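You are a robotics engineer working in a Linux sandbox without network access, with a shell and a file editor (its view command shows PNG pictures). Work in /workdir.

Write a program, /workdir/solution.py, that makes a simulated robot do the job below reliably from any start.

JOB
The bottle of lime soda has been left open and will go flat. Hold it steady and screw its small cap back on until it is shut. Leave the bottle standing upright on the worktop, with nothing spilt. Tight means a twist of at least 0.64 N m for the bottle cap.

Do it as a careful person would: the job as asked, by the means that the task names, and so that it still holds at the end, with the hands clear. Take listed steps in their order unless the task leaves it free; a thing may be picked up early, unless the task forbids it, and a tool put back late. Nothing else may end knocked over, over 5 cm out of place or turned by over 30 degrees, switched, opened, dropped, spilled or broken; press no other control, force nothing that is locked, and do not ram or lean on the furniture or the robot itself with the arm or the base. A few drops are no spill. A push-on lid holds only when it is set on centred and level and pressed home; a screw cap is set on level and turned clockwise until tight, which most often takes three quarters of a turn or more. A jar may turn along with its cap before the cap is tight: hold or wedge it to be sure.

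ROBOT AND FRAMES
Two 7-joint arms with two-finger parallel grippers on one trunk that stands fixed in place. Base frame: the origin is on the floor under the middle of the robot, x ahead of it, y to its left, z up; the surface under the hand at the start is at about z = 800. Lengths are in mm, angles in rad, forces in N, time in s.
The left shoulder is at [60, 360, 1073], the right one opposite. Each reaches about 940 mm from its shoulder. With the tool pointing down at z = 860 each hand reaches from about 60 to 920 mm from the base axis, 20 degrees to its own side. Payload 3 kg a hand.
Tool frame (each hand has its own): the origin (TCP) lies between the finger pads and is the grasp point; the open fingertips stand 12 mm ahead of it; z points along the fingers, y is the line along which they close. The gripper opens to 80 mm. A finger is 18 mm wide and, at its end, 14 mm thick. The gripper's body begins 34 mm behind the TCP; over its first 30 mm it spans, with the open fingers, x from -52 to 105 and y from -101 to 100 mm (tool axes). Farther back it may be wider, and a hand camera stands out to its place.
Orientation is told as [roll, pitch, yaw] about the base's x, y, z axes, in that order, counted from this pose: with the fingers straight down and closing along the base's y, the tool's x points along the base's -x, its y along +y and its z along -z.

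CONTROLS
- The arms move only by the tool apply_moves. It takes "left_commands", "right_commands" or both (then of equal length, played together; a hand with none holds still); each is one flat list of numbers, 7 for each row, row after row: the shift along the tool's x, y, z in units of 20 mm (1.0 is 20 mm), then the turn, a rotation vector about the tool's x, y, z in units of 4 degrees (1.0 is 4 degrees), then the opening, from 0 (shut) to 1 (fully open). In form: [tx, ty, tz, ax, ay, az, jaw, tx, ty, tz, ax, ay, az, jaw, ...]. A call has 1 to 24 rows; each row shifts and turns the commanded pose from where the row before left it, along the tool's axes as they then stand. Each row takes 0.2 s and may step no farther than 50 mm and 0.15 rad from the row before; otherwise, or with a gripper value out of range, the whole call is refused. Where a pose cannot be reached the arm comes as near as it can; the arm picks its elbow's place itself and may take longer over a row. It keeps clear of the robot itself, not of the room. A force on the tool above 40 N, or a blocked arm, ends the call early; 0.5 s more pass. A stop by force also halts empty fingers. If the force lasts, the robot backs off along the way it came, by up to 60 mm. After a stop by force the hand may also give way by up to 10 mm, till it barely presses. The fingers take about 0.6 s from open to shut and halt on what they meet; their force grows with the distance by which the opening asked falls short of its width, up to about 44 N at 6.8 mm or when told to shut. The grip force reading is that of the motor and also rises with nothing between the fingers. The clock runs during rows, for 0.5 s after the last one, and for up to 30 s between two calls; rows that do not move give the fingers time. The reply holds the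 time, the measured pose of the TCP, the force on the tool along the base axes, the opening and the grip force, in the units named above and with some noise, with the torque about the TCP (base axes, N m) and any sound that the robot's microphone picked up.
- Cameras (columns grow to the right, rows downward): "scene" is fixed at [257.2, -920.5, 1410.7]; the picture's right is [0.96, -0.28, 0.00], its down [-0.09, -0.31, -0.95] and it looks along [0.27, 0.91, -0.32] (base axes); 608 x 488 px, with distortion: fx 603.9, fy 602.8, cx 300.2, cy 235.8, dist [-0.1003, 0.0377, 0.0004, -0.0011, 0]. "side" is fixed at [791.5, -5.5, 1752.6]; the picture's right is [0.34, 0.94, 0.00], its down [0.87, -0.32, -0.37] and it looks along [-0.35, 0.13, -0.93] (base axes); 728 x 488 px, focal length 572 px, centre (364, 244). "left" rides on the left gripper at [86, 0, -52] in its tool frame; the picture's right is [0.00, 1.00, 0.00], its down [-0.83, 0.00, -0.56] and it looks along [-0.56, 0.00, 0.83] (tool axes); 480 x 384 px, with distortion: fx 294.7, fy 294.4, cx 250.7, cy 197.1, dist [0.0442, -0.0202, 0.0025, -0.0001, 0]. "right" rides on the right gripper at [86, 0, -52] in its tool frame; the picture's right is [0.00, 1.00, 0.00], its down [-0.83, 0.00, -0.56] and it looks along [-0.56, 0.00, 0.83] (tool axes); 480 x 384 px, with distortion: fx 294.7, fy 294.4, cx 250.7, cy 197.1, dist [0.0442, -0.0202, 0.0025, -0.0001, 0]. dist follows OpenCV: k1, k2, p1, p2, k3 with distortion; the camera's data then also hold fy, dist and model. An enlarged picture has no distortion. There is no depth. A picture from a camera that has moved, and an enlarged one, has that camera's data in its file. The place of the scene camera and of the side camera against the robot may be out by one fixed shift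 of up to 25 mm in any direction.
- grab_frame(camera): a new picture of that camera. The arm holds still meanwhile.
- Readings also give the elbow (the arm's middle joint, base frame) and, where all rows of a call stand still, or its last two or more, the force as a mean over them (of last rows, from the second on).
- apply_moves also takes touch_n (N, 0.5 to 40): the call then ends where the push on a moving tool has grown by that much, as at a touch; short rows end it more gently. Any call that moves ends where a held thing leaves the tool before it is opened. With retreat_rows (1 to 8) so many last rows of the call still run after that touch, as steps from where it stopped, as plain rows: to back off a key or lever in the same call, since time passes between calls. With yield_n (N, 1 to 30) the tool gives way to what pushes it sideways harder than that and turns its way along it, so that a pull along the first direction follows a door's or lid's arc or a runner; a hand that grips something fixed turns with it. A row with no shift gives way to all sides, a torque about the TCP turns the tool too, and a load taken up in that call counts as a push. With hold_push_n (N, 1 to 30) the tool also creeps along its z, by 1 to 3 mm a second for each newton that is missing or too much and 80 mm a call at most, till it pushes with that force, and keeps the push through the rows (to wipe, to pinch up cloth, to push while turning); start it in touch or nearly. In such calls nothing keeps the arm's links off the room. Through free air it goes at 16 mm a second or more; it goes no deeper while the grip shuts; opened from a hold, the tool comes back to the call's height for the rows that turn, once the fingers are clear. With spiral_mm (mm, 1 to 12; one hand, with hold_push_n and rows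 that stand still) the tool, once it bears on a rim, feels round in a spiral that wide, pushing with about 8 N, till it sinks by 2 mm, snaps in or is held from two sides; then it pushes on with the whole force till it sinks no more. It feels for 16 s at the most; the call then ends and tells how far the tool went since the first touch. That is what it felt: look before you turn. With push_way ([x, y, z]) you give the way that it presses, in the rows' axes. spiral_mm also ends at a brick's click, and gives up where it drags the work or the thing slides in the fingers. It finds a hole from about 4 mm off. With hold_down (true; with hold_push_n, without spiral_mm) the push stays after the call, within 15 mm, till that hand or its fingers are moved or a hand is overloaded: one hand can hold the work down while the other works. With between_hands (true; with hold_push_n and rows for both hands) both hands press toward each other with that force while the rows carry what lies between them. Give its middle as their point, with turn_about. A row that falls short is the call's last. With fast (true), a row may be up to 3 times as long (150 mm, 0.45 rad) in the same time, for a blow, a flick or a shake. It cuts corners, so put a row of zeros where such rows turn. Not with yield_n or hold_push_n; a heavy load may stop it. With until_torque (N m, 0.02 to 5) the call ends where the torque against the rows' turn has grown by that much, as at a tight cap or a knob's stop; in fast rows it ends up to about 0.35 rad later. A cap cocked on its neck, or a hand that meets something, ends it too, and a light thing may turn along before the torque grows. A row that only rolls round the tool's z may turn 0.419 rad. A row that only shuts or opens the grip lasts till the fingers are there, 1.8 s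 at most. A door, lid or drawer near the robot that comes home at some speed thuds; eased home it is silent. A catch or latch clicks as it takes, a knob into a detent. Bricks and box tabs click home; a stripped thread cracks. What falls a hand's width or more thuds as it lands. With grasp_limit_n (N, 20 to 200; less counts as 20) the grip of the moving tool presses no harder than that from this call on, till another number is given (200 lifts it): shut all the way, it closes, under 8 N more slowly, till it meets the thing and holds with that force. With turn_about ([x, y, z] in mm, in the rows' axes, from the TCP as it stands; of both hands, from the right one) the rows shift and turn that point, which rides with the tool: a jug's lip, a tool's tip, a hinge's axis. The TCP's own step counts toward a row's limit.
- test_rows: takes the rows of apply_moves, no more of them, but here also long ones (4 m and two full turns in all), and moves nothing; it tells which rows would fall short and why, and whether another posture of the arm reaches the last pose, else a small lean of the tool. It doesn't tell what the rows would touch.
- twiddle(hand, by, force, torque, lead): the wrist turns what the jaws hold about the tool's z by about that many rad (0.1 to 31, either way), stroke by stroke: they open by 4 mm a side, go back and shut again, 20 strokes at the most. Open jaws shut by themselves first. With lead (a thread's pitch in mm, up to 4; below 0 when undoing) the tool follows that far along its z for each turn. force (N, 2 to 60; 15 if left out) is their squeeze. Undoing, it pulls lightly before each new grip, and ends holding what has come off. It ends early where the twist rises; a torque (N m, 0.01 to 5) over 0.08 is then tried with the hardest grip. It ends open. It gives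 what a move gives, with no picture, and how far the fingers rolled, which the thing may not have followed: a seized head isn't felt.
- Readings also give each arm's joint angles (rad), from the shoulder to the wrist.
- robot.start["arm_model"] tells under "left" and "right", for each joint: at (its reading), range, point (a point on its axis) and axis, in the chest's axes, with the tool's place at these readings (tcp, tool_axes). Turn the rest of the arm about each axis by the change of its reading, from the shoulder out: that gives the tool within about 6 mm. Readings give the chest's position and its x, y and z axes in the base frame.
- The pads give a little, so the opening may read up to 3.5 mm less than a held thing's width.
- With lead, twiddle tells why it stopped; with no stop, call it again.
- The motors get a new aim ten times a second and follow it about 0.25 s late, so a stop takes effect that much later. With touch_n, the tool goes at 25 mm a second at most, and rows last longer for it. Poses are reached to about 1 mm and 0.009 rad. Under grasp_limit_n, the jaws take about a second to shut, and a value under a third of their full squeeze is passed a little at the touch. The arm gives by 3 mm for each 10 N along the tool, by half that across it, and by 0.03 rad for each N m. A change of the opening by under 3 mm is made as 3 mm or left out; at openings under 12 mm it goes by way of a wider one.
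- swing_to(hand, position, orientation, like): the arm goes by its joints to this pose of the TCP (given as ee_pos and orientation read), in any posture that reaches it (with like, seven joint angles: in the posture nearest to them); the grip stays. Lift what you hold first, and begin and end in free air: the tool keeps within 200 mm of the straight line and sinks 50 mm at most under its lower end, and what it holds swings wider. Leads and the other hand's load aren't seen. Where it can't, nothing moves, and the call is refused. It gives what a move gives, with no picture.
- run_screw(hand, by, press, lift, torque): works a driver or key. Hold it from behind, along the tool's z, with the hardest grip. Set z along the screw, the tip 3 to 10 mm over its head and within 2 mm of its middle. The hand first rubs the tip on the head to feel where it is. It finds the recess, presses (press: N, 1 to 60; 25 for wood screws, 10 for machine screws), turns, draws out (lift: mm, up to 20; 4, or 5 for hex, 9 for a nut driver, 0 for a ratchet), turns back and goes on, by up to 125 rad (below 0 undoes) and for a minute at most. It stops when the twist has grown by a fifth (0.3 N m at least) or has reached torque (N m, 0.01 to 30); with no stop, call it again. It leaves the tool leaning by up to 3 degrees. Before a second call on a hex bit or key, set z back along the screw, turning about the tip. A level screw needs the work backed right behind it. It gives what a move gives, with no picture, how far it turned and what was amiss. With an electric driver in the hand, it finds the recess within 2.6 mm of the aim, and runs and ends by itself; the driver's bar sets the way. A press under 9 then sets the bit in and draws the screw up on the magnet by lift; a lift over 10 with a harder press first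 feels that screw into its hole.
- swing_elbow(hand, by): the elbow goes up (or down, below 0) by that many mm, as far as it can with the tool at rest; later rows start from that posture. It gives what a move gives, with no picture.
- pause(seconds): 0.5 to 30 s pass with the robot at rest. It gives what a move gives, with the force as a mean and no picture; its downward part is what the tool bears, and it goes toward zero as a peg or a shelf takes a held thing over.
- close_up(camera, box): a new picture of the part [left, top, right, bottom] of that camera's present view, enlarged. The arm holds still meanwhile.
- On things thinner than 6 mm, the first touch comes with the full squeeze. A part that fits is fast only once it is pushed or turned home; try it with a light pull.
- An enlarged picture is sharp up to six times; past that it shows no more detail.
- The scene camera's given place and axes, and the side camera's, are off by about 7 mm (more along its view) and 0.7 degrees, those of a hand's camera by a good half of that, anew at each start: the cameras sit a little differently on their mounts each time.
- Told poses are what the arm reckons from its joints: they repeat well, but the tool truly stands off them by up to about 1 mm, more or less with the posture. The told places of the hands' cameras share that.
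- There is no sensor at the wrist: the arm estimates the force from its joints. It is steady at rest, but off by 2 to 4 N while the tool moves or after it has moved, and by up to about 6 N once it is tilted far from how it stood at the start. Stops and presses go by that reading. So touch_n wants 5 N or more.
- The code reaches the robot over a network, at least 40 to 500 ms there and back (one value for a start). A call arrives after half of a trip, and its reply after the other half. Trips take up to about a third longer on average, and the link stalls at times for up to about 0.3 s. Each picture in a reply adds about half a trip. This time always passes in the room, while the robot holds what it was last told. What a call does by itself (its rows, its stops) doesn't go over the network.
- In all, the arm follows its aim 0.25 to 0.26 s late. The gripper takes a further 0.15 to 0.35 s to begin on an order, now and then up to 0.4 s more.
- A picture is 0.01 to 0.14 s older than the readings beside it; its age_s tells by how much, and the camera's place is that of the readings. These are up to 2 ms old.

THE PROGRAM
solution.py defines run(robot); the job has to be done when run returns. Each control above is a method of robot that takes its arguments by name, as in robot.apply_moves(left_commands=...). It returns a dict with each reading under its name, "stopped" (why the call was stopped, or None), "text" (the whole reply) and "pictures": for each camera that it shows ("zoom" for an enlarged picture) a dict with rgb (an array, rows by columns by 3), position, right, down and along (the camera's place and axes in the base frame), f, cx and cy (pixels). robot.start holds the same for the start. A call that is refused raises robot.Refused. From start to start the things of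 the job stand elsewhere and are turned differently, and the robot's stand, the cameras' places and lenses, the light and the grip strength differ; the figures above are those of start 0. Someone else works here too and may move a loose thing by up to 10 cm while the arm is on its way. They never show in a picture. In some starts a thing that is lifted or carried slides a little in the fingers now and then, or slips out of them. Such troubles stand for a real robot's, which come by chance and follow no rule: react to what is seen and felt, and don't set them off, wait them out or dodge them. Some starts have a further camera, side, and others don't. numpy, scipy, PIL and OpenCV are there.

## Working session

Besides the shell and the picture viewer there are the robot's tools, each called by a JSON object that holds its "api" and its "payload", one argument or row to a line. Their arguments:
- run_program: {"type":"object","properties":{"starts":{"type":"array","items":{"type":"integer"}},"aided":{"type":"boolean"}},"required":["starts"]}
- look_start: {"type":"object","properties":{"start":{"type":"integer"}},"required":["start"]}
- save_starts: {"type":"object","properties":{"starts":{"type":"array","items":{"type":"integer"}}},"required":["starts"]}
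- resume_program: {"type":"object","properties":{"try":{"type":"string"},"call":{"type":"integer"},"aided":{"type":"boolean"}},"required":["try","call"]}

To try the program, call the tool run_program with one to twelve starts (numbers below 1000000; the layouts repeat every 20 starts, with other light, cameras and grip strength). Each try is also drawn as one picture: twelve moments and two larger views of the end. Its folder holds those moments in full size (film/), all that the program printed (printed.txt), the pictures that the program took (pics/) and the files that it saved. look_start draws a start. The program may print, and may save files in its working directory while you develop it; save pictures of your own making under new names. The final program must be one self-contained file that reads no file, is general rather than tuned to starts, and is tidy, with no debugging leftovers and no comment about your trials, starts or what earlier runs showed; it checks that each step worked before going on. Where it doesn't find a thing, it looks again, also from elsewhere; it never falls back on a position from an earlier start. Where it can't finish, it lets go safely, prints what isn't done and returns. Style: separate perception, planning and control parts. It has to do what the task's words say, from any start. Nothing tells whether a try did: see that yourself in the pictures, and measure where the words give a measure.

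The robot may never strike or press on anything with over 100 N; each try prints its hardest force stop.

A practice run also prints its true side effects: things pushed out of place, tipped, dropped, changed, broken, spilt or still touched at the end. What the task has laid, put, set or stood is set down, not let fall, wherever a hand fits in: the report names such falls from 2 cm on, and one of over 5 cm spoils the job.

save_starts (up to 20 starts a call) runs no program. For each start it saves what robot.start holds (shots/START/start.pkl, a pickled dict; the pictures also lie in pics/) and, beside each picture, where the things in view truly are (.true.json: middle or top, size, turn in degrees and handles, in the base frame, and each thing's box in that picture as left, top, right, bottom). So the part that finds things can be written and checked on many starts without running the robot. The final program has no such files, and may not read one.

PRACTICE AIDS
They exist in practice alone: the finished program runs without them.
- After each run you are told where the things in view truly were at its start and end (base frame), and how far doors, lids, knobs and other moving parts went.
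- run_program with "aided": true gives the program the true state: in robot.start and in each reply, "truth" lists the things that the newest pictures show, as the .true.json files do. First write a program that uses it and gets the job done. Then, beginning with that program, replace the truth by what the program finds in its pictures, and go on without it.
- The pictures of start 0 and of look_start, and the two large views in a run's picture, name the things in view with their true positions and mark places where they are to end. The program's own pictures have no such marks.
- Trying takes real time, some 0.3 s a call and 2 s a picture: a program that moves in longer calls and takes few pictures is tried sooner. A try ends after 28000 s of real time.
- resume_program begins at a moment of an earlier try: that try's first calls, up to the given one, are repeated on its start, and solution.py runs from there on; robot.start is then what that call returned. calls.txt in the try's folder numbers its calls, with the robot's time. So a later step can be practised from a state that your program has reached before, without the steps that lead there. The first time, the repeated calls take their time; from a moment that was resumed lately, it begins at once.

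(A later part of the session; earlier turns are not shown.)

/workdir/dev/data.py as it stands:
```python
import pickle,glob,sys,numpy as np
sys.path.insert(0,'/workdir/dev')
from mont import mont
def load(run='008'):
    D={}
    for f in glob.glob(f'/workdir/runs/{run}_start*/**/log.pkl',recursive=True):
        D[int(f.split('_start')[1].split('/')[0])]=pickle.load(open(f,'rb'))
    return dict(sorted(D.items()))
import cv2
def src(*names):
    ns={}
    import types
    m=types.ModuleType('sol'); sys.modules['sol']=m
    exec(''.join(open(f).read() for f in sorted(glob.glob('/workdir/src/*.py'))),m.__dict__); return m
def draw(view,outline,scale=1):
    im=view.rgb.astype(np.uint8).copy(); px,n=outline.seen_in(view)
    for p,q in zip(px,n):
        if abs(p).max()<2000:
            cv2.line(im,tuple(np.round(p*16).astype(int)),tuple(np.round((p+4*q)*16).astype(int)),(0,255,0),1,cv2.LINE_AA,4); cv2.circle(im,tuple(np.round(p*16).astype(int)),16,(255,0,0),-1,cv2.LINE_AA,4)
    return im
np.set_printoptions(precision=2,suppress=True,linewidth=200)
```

{"api": "run_program", "payload": {
  "starts": [21100,21201,21302,21403,21504,21605,21706,21807,21908,22009,22110,22211]
}}

```text
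start 21100: the program ran to its end; ended at 228 s after 186 calls; force stops 0; side effects: none; picture: runs/063_start21100/film.png
truly, at the start (base frame, mm): bottle of lime soda middle [578.0, 144.0, 907.0], turned -95.0 degrees
truly, at the end (base frame, mm): bottle of lime soda middle [577.0, 145.0, 907.0], turned -91.0 degrees; bottle cap middle [577.0, 145.0, 1010.0], turned 124.0 degrees
truly, parts that move: kitchen scale tare button slides from 0 (shut) to 2 (open) mm: -0 at the start, -0 to -0 on the way, -0 at the end; kettle switch turns from 0 (shut) to 14 (open) degrees: 0 at the start, 0 to 0 on the way, 0 at the end; top drawer slides from 0 (shut) to 360 (open) mm: 0 at the start, 0 to 0 on the way, 0 at the end; middle drawer slides from 0 (shut) to 360 (open) mm: 0 at the start, 0 to 0 on the way, 0 at the end
The cap is down its thread and bore a twist of 0.84 N m.
Done: the cap is tight and the bottle stands upright.

start 21201: the program ran to its end; ended at 267 s after 220 calls; force stops 0; side effects: none; picture: runs/063_start21201/film.png
truly, at the start (base frame, mm): bottle of lime soda middle [695.0, 121.0, 907.0], turned 148.0 degrees; bottle cap middle [680.0, -80.0, 808.0], turned 0.0 degrees
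truly, at the end (base frame, mm): bottle of lime soda middle [653.0, 83.0, 907.0], turned 138.0 degrees; bottle cap middle [653.0, 83.0, 1010.0], turned 174.0 degrees; glass mug middle [816.0, 216.0, 847.0], turned 118.0 degrees
truly, parts that move: kitchen scale tare button slides from 0 (shut) to 2 (open) mm: -0 at the start, -0 to -0 on the way, -0 at the end; kettle switch turns from 0 (shut) to 14 (open) degrees: 0 at the start, 0 to 0 on the way, 0 at the end; top drawer slides from 0 (shut) to 360 (open) mm: 0 at the start, 0 to 0 on the way, 0 at the end; electric kettle lid turns from 0 (shut) to 82 (open) degrees: -0 at the start, -0 to -0 on the way, -0 at the end; middle drawer slides from 0 (shut) to 360 (open) mm: 0 at the start, 0 to 0 on the way, 0 at the end
The cap is down its thread and bore a twist of 0.82 N m.
Done: the cap is tight and the bottle stands upright.

start 21302: the program ran to its end; ended at 189 s after 197 calls; force stops 0; side effects: soda bottle/cap on the floor; picture: runs/063_start21302/film.png
truly, at the start (base frame, mm): bottle of lime soda middle [670.0, 70.0, 907.0], turned 48.0 degrees
truly, at the end (base frame, mm): bottle of lime soda middle [669.0, 70.0, 907.0], turned 48.0 degrees; glass mug middle [816.0, 166.0, 847.0], turned 118.0 degrees
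truly, parts that move: kitchen scale tare button slides from 0 (shut) to 2 (open) mm: -0 at the start, -0 to -0 on the way, -0 at the end; kettle switch turns from 0 (shut) to 14 (open) degrees: 0 at the start, 0 to 0 on the way, 0 at the end; electric kettle lid turns from 0 (shut) to 82 (open) degrees: -0 at the start, -0 to -0 on the way, -0 at the end; top drawer slides from 0 (shut) to 360 (open) mm: 0 at the start, 0 to 0 on the way, 0 at the end; middle drawer slides from 0 (shut) to 360 (open) mm: 0 at the start, 0 to 0 on the way, 0 at the end
Setback: the right hand was stopped in row 4 (right hand): the held thing left the tool; the commanded pose is now the measured one.
Impasse: the cap is nowhere to be seen.
Not done: the cap is not screwed on tight.

start 21403: the program ran to its end; ended at 297 s after 271 calls; force stops 0; side effects: none; picture: runs/063_start21403/film.png
truly, at the start (base frame, mm): bottle of lime soda middle [611.0, -67.0, 907.0], turned -18.0 degrees; glass mug middle [866.0, 216.0, 847.0], turned 118.0 degrees; bottle cap middle [730.0, -80.0, 808.0], turned 0.0 degrees
truly, at the end (base frame, mm): bottle of lime soda middle [630.0, 61.0, 907.0], turned -14.0 degrees; bottle cap middle [630.0, 61.0, 1010.0], turned 140.0 degrees
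truly, parts that move: top drawer slides from 0 (shut) to 360 (open) mm: 0 at the start, 0 to 0 on the way, 0 at the end; kettle switch turns from 0 (shut) to 14 (open) degrees: 0 at the start, 0 to 0 on the way, 0 at the end; kitchen scale tare button slides from 0 (shut) to 2 (open) mm: -0 at the start, -0 to -0 on the way, -0 at the end; electric kettle lid turns from 0 (shut) to 82 (open) degrees: -0 at the start, -0 to -0 on the way, -0 at the end; middle drawer slides from 0 (shut) to 360 (open) mm: 0 at the start, 0 to 0 on the way, 0 at the end
The cap is down its thread and bore a twist of 0.83 N m.
Done: the cap is tight and the bottle stands upright.

start 21504: the program ran to its end; ended at 207 s after 179 calls; force stops 0; side effects: none; picture: runs/063_start21504/film.png
truly, at the start (base frame, mm): bottle of lime soda middle [628.0, 44.0, 907.0], turned 44.0 degrees
truly, at the end (base frame, mm): bottle of lime soda middle [626.0, 45.0, 907.0], turned 44.0 degrees; bottle cap middle [626.0, 45.0, 1010.0], turned 144.0 degrees
truly, parts that move: kitchen scale tare button slides from 0 (shut) to 2 (open) mm: -0 at the start, -0 to -0 on the way, -0 at the end; top drawer slides from 0 (shut) to 360 (open) mm: 0 at the start, 0 to 0 on the way, 0 at the end; kettle switch turns from 0 (shut) to 14 (open) degrees: 0 at the start, 0 to 0 on the way, 0 at the end; middle drawer slides from 0 (shut) to 360 (open) mm: 0 at the start, 0 to 0 on the way, 0 at the end
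The cap is down its thread and bore a twist of 0.81 N m.
Done: the cap is tight and the bottle stands upright.

start 21605: the program ran to its end; ended at 209 s after 182 calls; force stops 0; side effects: none; picture: runs/063_start21605/film.png
truly, at the start (base frame, mm): bottle of lime soda middle [582.0, 60.0, 907.0], turned 5.0 degrees; bottle cap middle [730.0, -80.0, 808.0], turned 0.0 degrees
truly, at the end (base frame, mm): bottle of lime soda middle [582.0, 60.0, 907.0], turned 4.0 degrees; bottle cap middle [582.0, 60.0, 1010.0], turned 119.0 degrees
truly, parts that move: kitchen scale tare button slides from 0 (shut) to 2 (open) mm: -0 at the start, -0 to -0 on the way, -0 at the end; kettle switch turns from 0 (shut) to 14 (open) degrees: 0 at the start, 0 to 0 on the way, 0 at the end; electric kettle lid turns from 0 (shut) to 82 (open) degrees: -0 at the start, -0 to -0 on the way, -0 at the end; top drawer slides from 0 (shut) to 360 (open) mm: 0 at the start, 0 to 0 on the way, 0 at the end; middle drawer slides from 0 (shut) to 360 (open) mm: 0 at the start, 0 to 0 on the way, 0 at the end
The cap is down its thread and bore a twist of 0.80 N m.
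Done: the cap is tight and the bottle stands upright.

start 21706: the program ran to its end; ended at 296 s after 266 calls; force stops 0; side effects: none; picture: runs/063_start21706/film.png
truly, at the start (base frame, mm): bottle of lime soda middle [917.0, 135.0, 907.0], turned 179.0 degrees; bottle cap middle [730.0, -30.0, 808.0], turned 0.0 degrees
truly, at the end (base frame, mm): bottle of lime soda middle [630.0, 121.0, 907.0], turned 131.0 degrees; bottle cap middle [630.0, 121.0, 1010.0], turned 128.0 degrees
truly, parts that move: kitchen scale tare button slides from 0 (shut) to 2 (open) mm: -0 at the start, -0 to -0 on the way, -0 at the end; kettle switch turns from 0 (shut) to 14 (open) degrees: 0 at the start, 0 to 0 on the way, 0 at the end; electric kettle lid turns from 0 (shut) to 82 (open) degrees: -0 at the start, -0 to -0 on the way, -0 at the end; dial turns from 0 (shut) to 355 (open) degrees: 0 at the start, 0 to 0 on the way, 0 at the end; top drawer slides from 0 (shut) to 360 (open) mm: 0 at the start, 0 to 0 on the way, 0 at the end; middle drawer slides from 0 (shut) to 360 (open) mm: 0 at the start, 0 to 0 on the way, 0 at the end
The cap is down its thread and bore a twist of 0.82 N m.
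Done: the cap is tight and the bottle stands upright.

start 21807: the program ran to its end; ended at 255 s after 219 calls; force stops 0; side effects: none; picture: runs/063_start21807/film.png
truly, at the start (base frame, mm): bottle of lime soda middle [639.0, 160.0, 907.0], turned -74.0 degrees; bottle cap middle [730.0, -130.0, 808.0], turned 0.0 degrees
truly, at the end (base frame, mm): bottle of lime soda middle [629.0, 127.0, 907.0], turned -79.0 degrees; bottle cap middle [629.0, 127.0, 1010.0], turned 121.0 degrees
truly, parts that move: kitchen scale tare button slides from 0 (shut) to 2 (open) mm: -0 at the start, -0 to -0 on the way, -0 at the end; kettle switch turns from 0 (shut) to 14 (open) degrees: 0 at the start, 0 to 0 on the way, 0 at the end; electric kettle lid turns from 0 (shut) to 82 (open) degrees: -0 at the start, -0 to -0 on the way, -0 at the end; top drawer slides from 0 (shut) to 360 (open) mm: 0 at the start, 0 to 0 on the way, 0 at the end; middle drawer slides from 0 (shut) to 360 (open) mm: 0 at the start, 0 to 0 on the way, 0 at the end
The cap is down its thread and bore a twist of 0.81 N m.
Done: the cap is tight and the bottle stands upright.

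start 21908: the program ran to its end; ended at 216 s after 190 calls; force stops 0; side effects: none; picture: runs/063_start21908/film.png
truly, at the start (base frame, mm): bottle of lime soda middle [601.0, 177.0, 907.0], turned 29.0 degrees; bottle cap middle [730.0, -80.0, 808.0], turned 0.0 degrees
truly, at the end (base frame, mm): bottle of lime soda middle [601.0, 178.0, 907.0], turned 16.0 degrees; bottle cap middle [601.0, 178.0, 1010.0], turned 123.0 degrees
truly, parts that move: kitchen scale tare button slides from 0 (shut) to 2 (open) mm: -0 at the start, -0 to -0 on the way, -0 at the end; kettle switch turns from 0 (shut) to 14 (open) degrees: 0 at the start, 0 to 0 on the way, 0 at the end; top drawer slides from 0 (shut) to 360 (open) mm: 0 at the start, 0 to 0 on the way, 0 at the end; middle drawer slides from 0 (shut) to 360 (open) mm: 0 at the start, 0 to 0 on the way, 0 at the end
The cap is down its thread and bore a twist of 0.81 N m.
Done: the cap is tight and the bottle stands upright.

start 22009: the program ran to its end; ended at 525 s after 491 calls; force stops 0; side effects: none; picture: runs/063_start22009/film.png
truly, at the start (base frame, mm): bottle of lime soda middle [577.0, 159.0, 907.0], turned -161.0 degrees
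truly, at the end (base frame, mm): bottle of lime soda middle [575.0, 161.0, 907.0], turned -156.0 degrees; bottle cap middle [575.0, 161.0, 1010.0], turned 44.0 degrees
truly, parts that move: kitchen scale tare button slides from 0 (shut) to 2 (open) mm: -0 at the start, -0 to -0 on the way, -0 at the end; kettle switch turns from 0 (shut) to 14 (open) degrees: 0 at the start, 0 to 0 on the way, 0 at the end; top drawer slides from 0 (shut) to 360 (open) mm: 0 at the start, 0 to 0 on the way, 0 at the end; middle drawer slides from 0 (shut) to 360 (open) mm: 0 at the start, 0 to 0 on the way, 0 at the end
Setback: the right hand was stopped in row 4 (right hand): the held thing left the tool; the commanded pose is now the measured one.
The cap is down its thread and bore a twist of 0.83 N m.
Done: the cap is tight and the bottle stands upright.

start 22110: the program ran to its end; ended at 249 s after 212 calls; force stops 0; side effects: none; picture: runs/063_start22110/film.png
truly, at the start (base frame, mm): bottle of lime soda middle [642.0, 165.0, 907.0], turned -12.0 degrees; bottle cap middle [680.0, -80.0, 808.0], turned 0.0 degrees
truly, at the end (base frame, mm): bottle of lime soda middle [590.0, 162.0, 907.0], turned -16.0 degrees; bottle cap middle [590.0, 162.0, 1010.0], turned 123.0 degrees
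truly, parts that move: kitchen scale tare button slides from 0 (shut) to 2 (open) mm: -0 at the start, -0 to -0 on the way, -0 at the end; kettle switch turns from 0 (shut) to 14 (open) degrees: 0 at the start, 0 to 0 on the way, 0 at the end; electric kettle lid turns from 0 (shut) to 82 (open) degrees: -0 at the start, -0 to -0 on the way, -0 at the end; top drawer slides from 0 (shut) to 360 (open) mm: 0 at the start, 0 to 0 on the way, 0 at the end; middle drawer slides from 0 (shut) to 360 (open) mm: 0 at the start, 0 to 0 on the way, 0 at the end
The cap is down its thread and bore a twist of 0.80 N m.
Done: the cap is tight and the bottle stands upright.

start 22211: the program ran to its end; ended at 252 s after 216 calls; force stops 0; side effects: none; picture: runs/063_start22211/film.png
truly, at the start (base frame, mm): bottle of lime soda middle [655.0, 157.0, 907.0], turned 71.0 degrees
truly, at the end (base frame, mm): bottle of lime soda middle [629.0, 120.0, 907.0], turned 71.0 degrees; bottle cap middle [629.0, 120.0, 1010.0], turned 117.0 degrees
truly, parts that move: kitchen scale tare button slides from 0 (shut) to 2 (open) mm: -0 at the start, -0 to -0 on the way, -0 at the end; kettle switch turns from 0 (shut) to 14 (open) degrees: 0 at the start, 0 to 0 on the way, 0 at the end; electric kettle lid turns from 0 (shut) to 82 (open) degrees: -0 at the start, -0 to -0 on the way, -0 at the end; top drawer slides from 0 (shut) to 360 (open) mm: 0 at the start, 0 to 0 on the way, 0 at the end; middle drawer slides from 0 (shut) to 360 (open) mm: 0 at the start, 0 to 0 on the way, 0 at the end
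The cap is down its thread and bore a twist of 0.82 N m.
Done: the cap is tight and the bottle stands upright.
```

```bash
cd /workdir; python3 dev/calls.py 063_start21302 76 98 | cut -c1-260; python3 dev/calls.py 063_start22009 76 200 | grep -B6 -A2 "left the" | cut -c1-260
```

```text
76 86.9 l grip<release_bottle<back_off 1 {'grasp_limit_n': 200.0} [665.4, 77.3, 887.4] [-2.786, 1.57, -0.606] F [-1.5, -2.4, -1.8] T [-0.12, -0.48, 0.09] w 80.0 0.1   
77 87.8 l grip<release_bottle<back_off 1 {} [665.4, 77.3, 887.4] [-2.822, 1.571, -0.64] F [-1.3, -2.2, -1.8] T [-0.13, -0.46, 0.06] w 80.0 0.1   
78 89.0 l move<drags_bottle<<genexpr> 3 {} [648.1, 102.4, 887.5] [-2.796, 1.571, -0.614] F [-1.9, -2.0, -1.8] T [-0.19, -0.41, 0.21] w 80.0 0.0   
79 pause settle<close_up<measure_bottle []
80 close_up part_view<close_up<measure_bottle []
      fit fit_upright measure_bottle [670.13  70.74 800.43] 0.93
81 91.8 l move<back_off<stand_back 3 {} [619.2, 142.6, 887.6] [-2.817, 1.571, -0.635] F [-0.4, -3.6, -1.2] T [-0.15, -0.32, 0.16] w 80.0 0.0   
82 94.1 l move<draw_back<rise 8 {} [618.5, 142.8, 1063.5] [-2.967, 1.571, -0.785] F [-2.5, -0.4, -2.9] T [-0.31, -0.44, 0.09] w 80.0 0.1   
83 95.8 l move<rise<stand_back 5 {} [618.7, 143.7, 1220.1] [-2.604, 1.571, -0.426] F [-1.5, -1.2, -0.4] T [-0.17, -0.39, 0.07] w 80.0 0.0   
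84 99.5 l swing<wait_at<survey 0 {} [560.2, 230.7, 1220.3] [-0.002, -0.002, 0.0] F [0.0, 0.5, -0.7] T [-0.03, -0.01, 0.1] w 80.0 0.0   
85 101.3 r swing<wait_at<survey 0 {} [560.5, -229.1, 1220.0] [0.0, 0.0, 0.0] F [0.2, 0.6, 1.6] T [-0.21, -0.12, 0.09] w 79.6 0.0   
86 pause settle<whole_view<survey []
87 grab_frame whole_view<survey<advance []
      fit <genexpr> best_fit [ 0.18  0.07 -0.05 -0.    0.   -0.  ] 0.85
      fit <genexpr> best_fit [ 0.19  0.12 -0.09 -0.    0.   -0.  ] 0.85
      fit <genexpr> best_fit [ 0.16 -0.03 -0.01  0.    0.   -0.  ] 0.85
88 pause settle<whole_view<survey []
89 grab_frame whole_view<survey<advance []
      fit <genexpr> best_fit [-0.1   0.22 -0.04 -0.   -0.    0.  ] 1.0
      fit <genexpr> best_fit [-0.09  0.29 -0.08 -0.   -0.    0.  ] 1.0
      fit <genexpr> best_fit [-0.09  0.13  0.   -0.   -0.    0.  ] 1.0
90 close_up part_view<survey<advance []
91 close_up part_view<survey<advance []
92 close_up part_view<survey<advance []
93 close_up part_view<survey<advance []
94 close_up part_view<survey<advance []
95 close_up part_view<survey<advance []
96 close_up part_view<survey<advance []
97 close_up part_view<survey<advance []
98 pause settle<close_up<measure_bottle []
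      fit fit_loose_cap approach_cap [729.92 -79.9    0.  ] 1.0
84 78.6 r move<grip_cap<pick_cap 4 {} [730.3, -79.6, 822.9] [-0.002, -0.003, 0.407] F [1.0, -0.9, -0.4] T [0.1, 0.22, 0.02] w 80.1 0.1   
85 79.8 r feel<grip_cap<pick_cap 3 {'touch_n': 6.0} [730.0, -79.5, 814.2] [-0.002, -0.003, 0.407] F [0.6, -0.6, -0.4] T [0.04, 0.0, -0.03] w 80.1 0.0   
86 82.1 r grip<shut_on_cap<grip_cap 1 {'grasp_limit_n': 200.0} [729.5, -79.7, 814.3] [-0.002, -0.003, 0.407] F [-0.3, -0.2, -0.1] T [0.05, 0.08, -0.06] w 30.1 45.9   
87 82.8 r grip<shut_on_cap<grip_cap 1 {} [729.5, -79.7, 814.3] [-0.002, -0.003, 0.407] F [-0.3, -0.1, -0.2] T [0.05, 0.09, -0.06] w 30.1 45.5   
88 85.5 r move<draw_back<hover_over_neck 10 {} [728.9, -79.6, 1064.9] [-0.002, -0.003, 0.407] F [0.6, -0.4, -0.9] T [0.07, 0.27, -0.16] w 30.1 45.8   
89 86.8 r move<hover_over_neck<seat_cap 12 {} [683.5, -8.6, 1064.3] [0.0, 0.003, 0.524] F [0.8, -1.1, 0.1] T [0.13, 0.06, 0.06] w 0.0 31.6  stopped in row 4 (right hand): the held thing left the tool; the commanded pose is now the measured one ['heard: thud']
90 88.3 r grip<stand_back<advance 1 {'grasp_limit_n': 200.0} [683.7, -8.6, 1064.4] [0.002, 0.003, 0.524] F [1.3, -0.7, -0.3] T [0.14, 0.11, 0.07] w 80.1 0.0   
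91 89.1 r grip<stand_back<advance 1 {} [683.7, -8.6, 1064.4] [0.002, 0.003, 0.524] F [1.2, -0.8, -0.4] T [0.14, 0.09, 0.07] w 80.1 0.0   
```

View /workdir/runs/063_start21302/film.png

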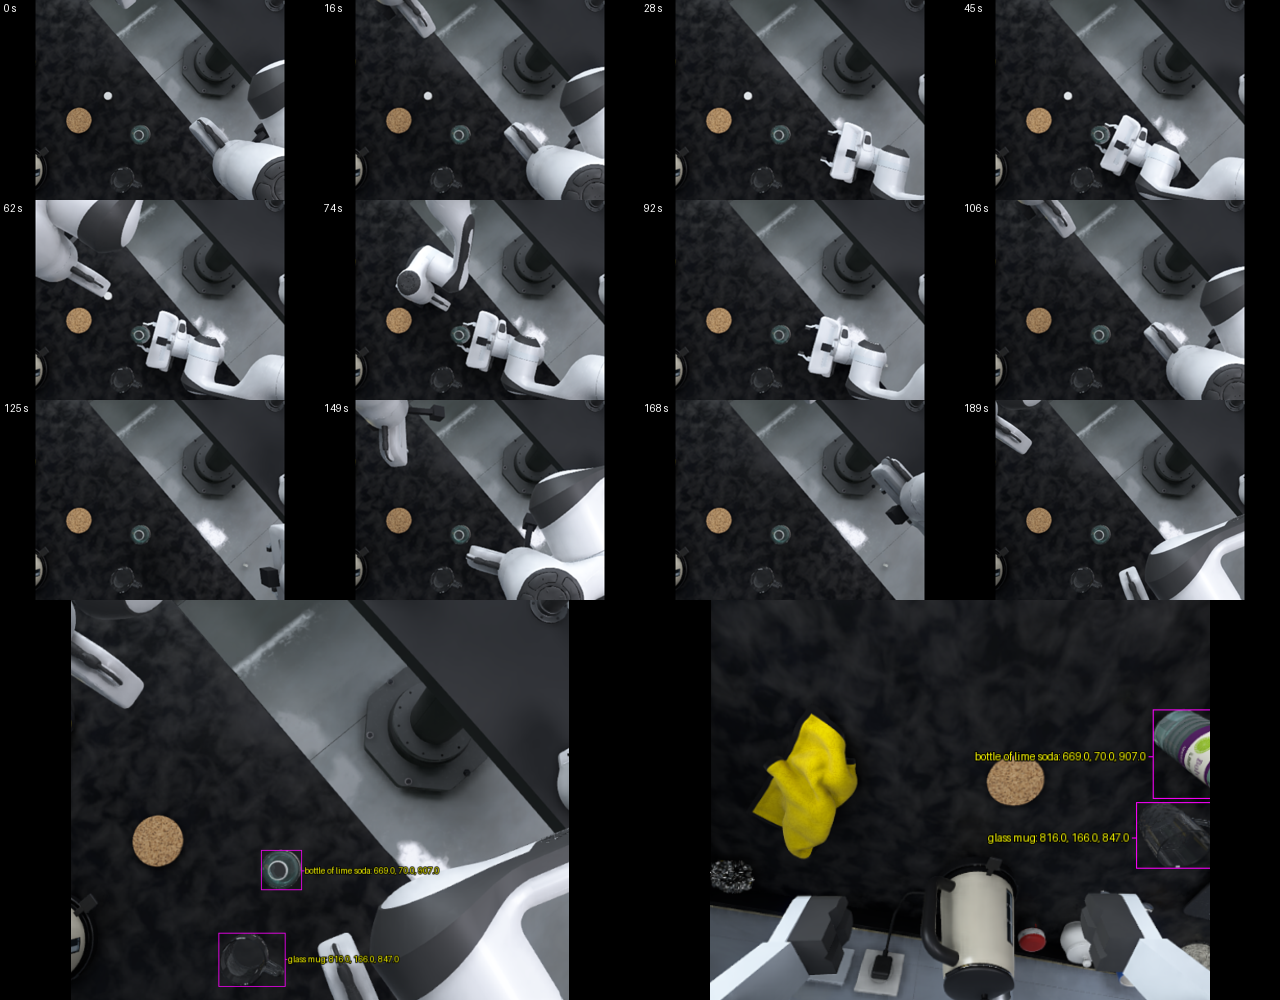

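```bash
cd /workdir; ls; ls src dev; wc -l src/*; cat dev/mk.sh dev/mkq.sh
```

```text
dev
pics
runs
shots
solution.py
src
start0
dev:
ba.py
ba2.py
base.py
calls.py
data.py
e1.py
e10.py
e2.py
e3.py
e30.py
e31.py
e32.py
e33.py
e34.py
e4.py
e5.py
e6.py
e7.py
e8.py
e9.py
ed.py
hold.py
kin.py
left.png
m1.pkl
m1.py
m2.py
m3.py
mk.sh
mkq.sh
mont.py
plans_after.txt
plans_before.txt
probe.py
replay.py
right.png
scene.png
show.py
solution_v036.py
solution_v063.py
src_v036
t1.py
t10.py
t11.py
t12.py
t13.py
t14.py
t15.py
t16.py
t17.py
t18.py
t19.py
t2.py
t20.py
t21.py
t22.py
t23.py
t24.py
t25.py
t26.py
t27.py
t28.py
t29.py
t3.py
t30.py
t31.py
t32.py
t4.py
t5.py
t6.py
t7.py
t8.py
t9.py
tail.py
v.png
w1.py
w2.py
w3.py
x1.py
x2.py
x20.py
x3.py
x30.py
x31.py
x32.py
x33.py
x34.py
x4.py
x5.py
x6.py
x_rounds.py
xlib.py

src:
10_head.py
15_dims.py
20_geom.py
30_view.py
40_things.py
50_plan.py
60_control.py
70_job.py
   15 src/10_head.py
   19 src/15_dims.py
   67 src/20_geom.py
  183 src/30_view.py
  348 src/40_things.py
  411 src/50_plan.py
  191 src/60_control.py
  600 src/70_job.py
 1834 total
#!/bin/bash
cd /workdir
python3 - "$@" <<'P'
import glob,sys
parts=[open(f).read().strip('\n') for f in sorted(glob.glob('src/*.py'))]
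s=parts[0]+'\n\n'+'\n\n\n'.join(parts[1:])+'\n'
s=s.replace('\n\n\n# ------------------------------------------------------------------ geometry','\n\n# ------------------------------------------------------------------ geometry')
if len(sys.argv)<2: s=''.join(l for l in s.splitlines(True) if not l.rstrip().endswith('# dbg'))
for f in sys.argv[1:]: s+=open(f).read()
open('solution.py','w').write(s); compile(s,'solution.py','exec')
P
#!/bin/bash
cd /workdir; dev/mk.sh; cat dev/tail.py >> solution.py
```

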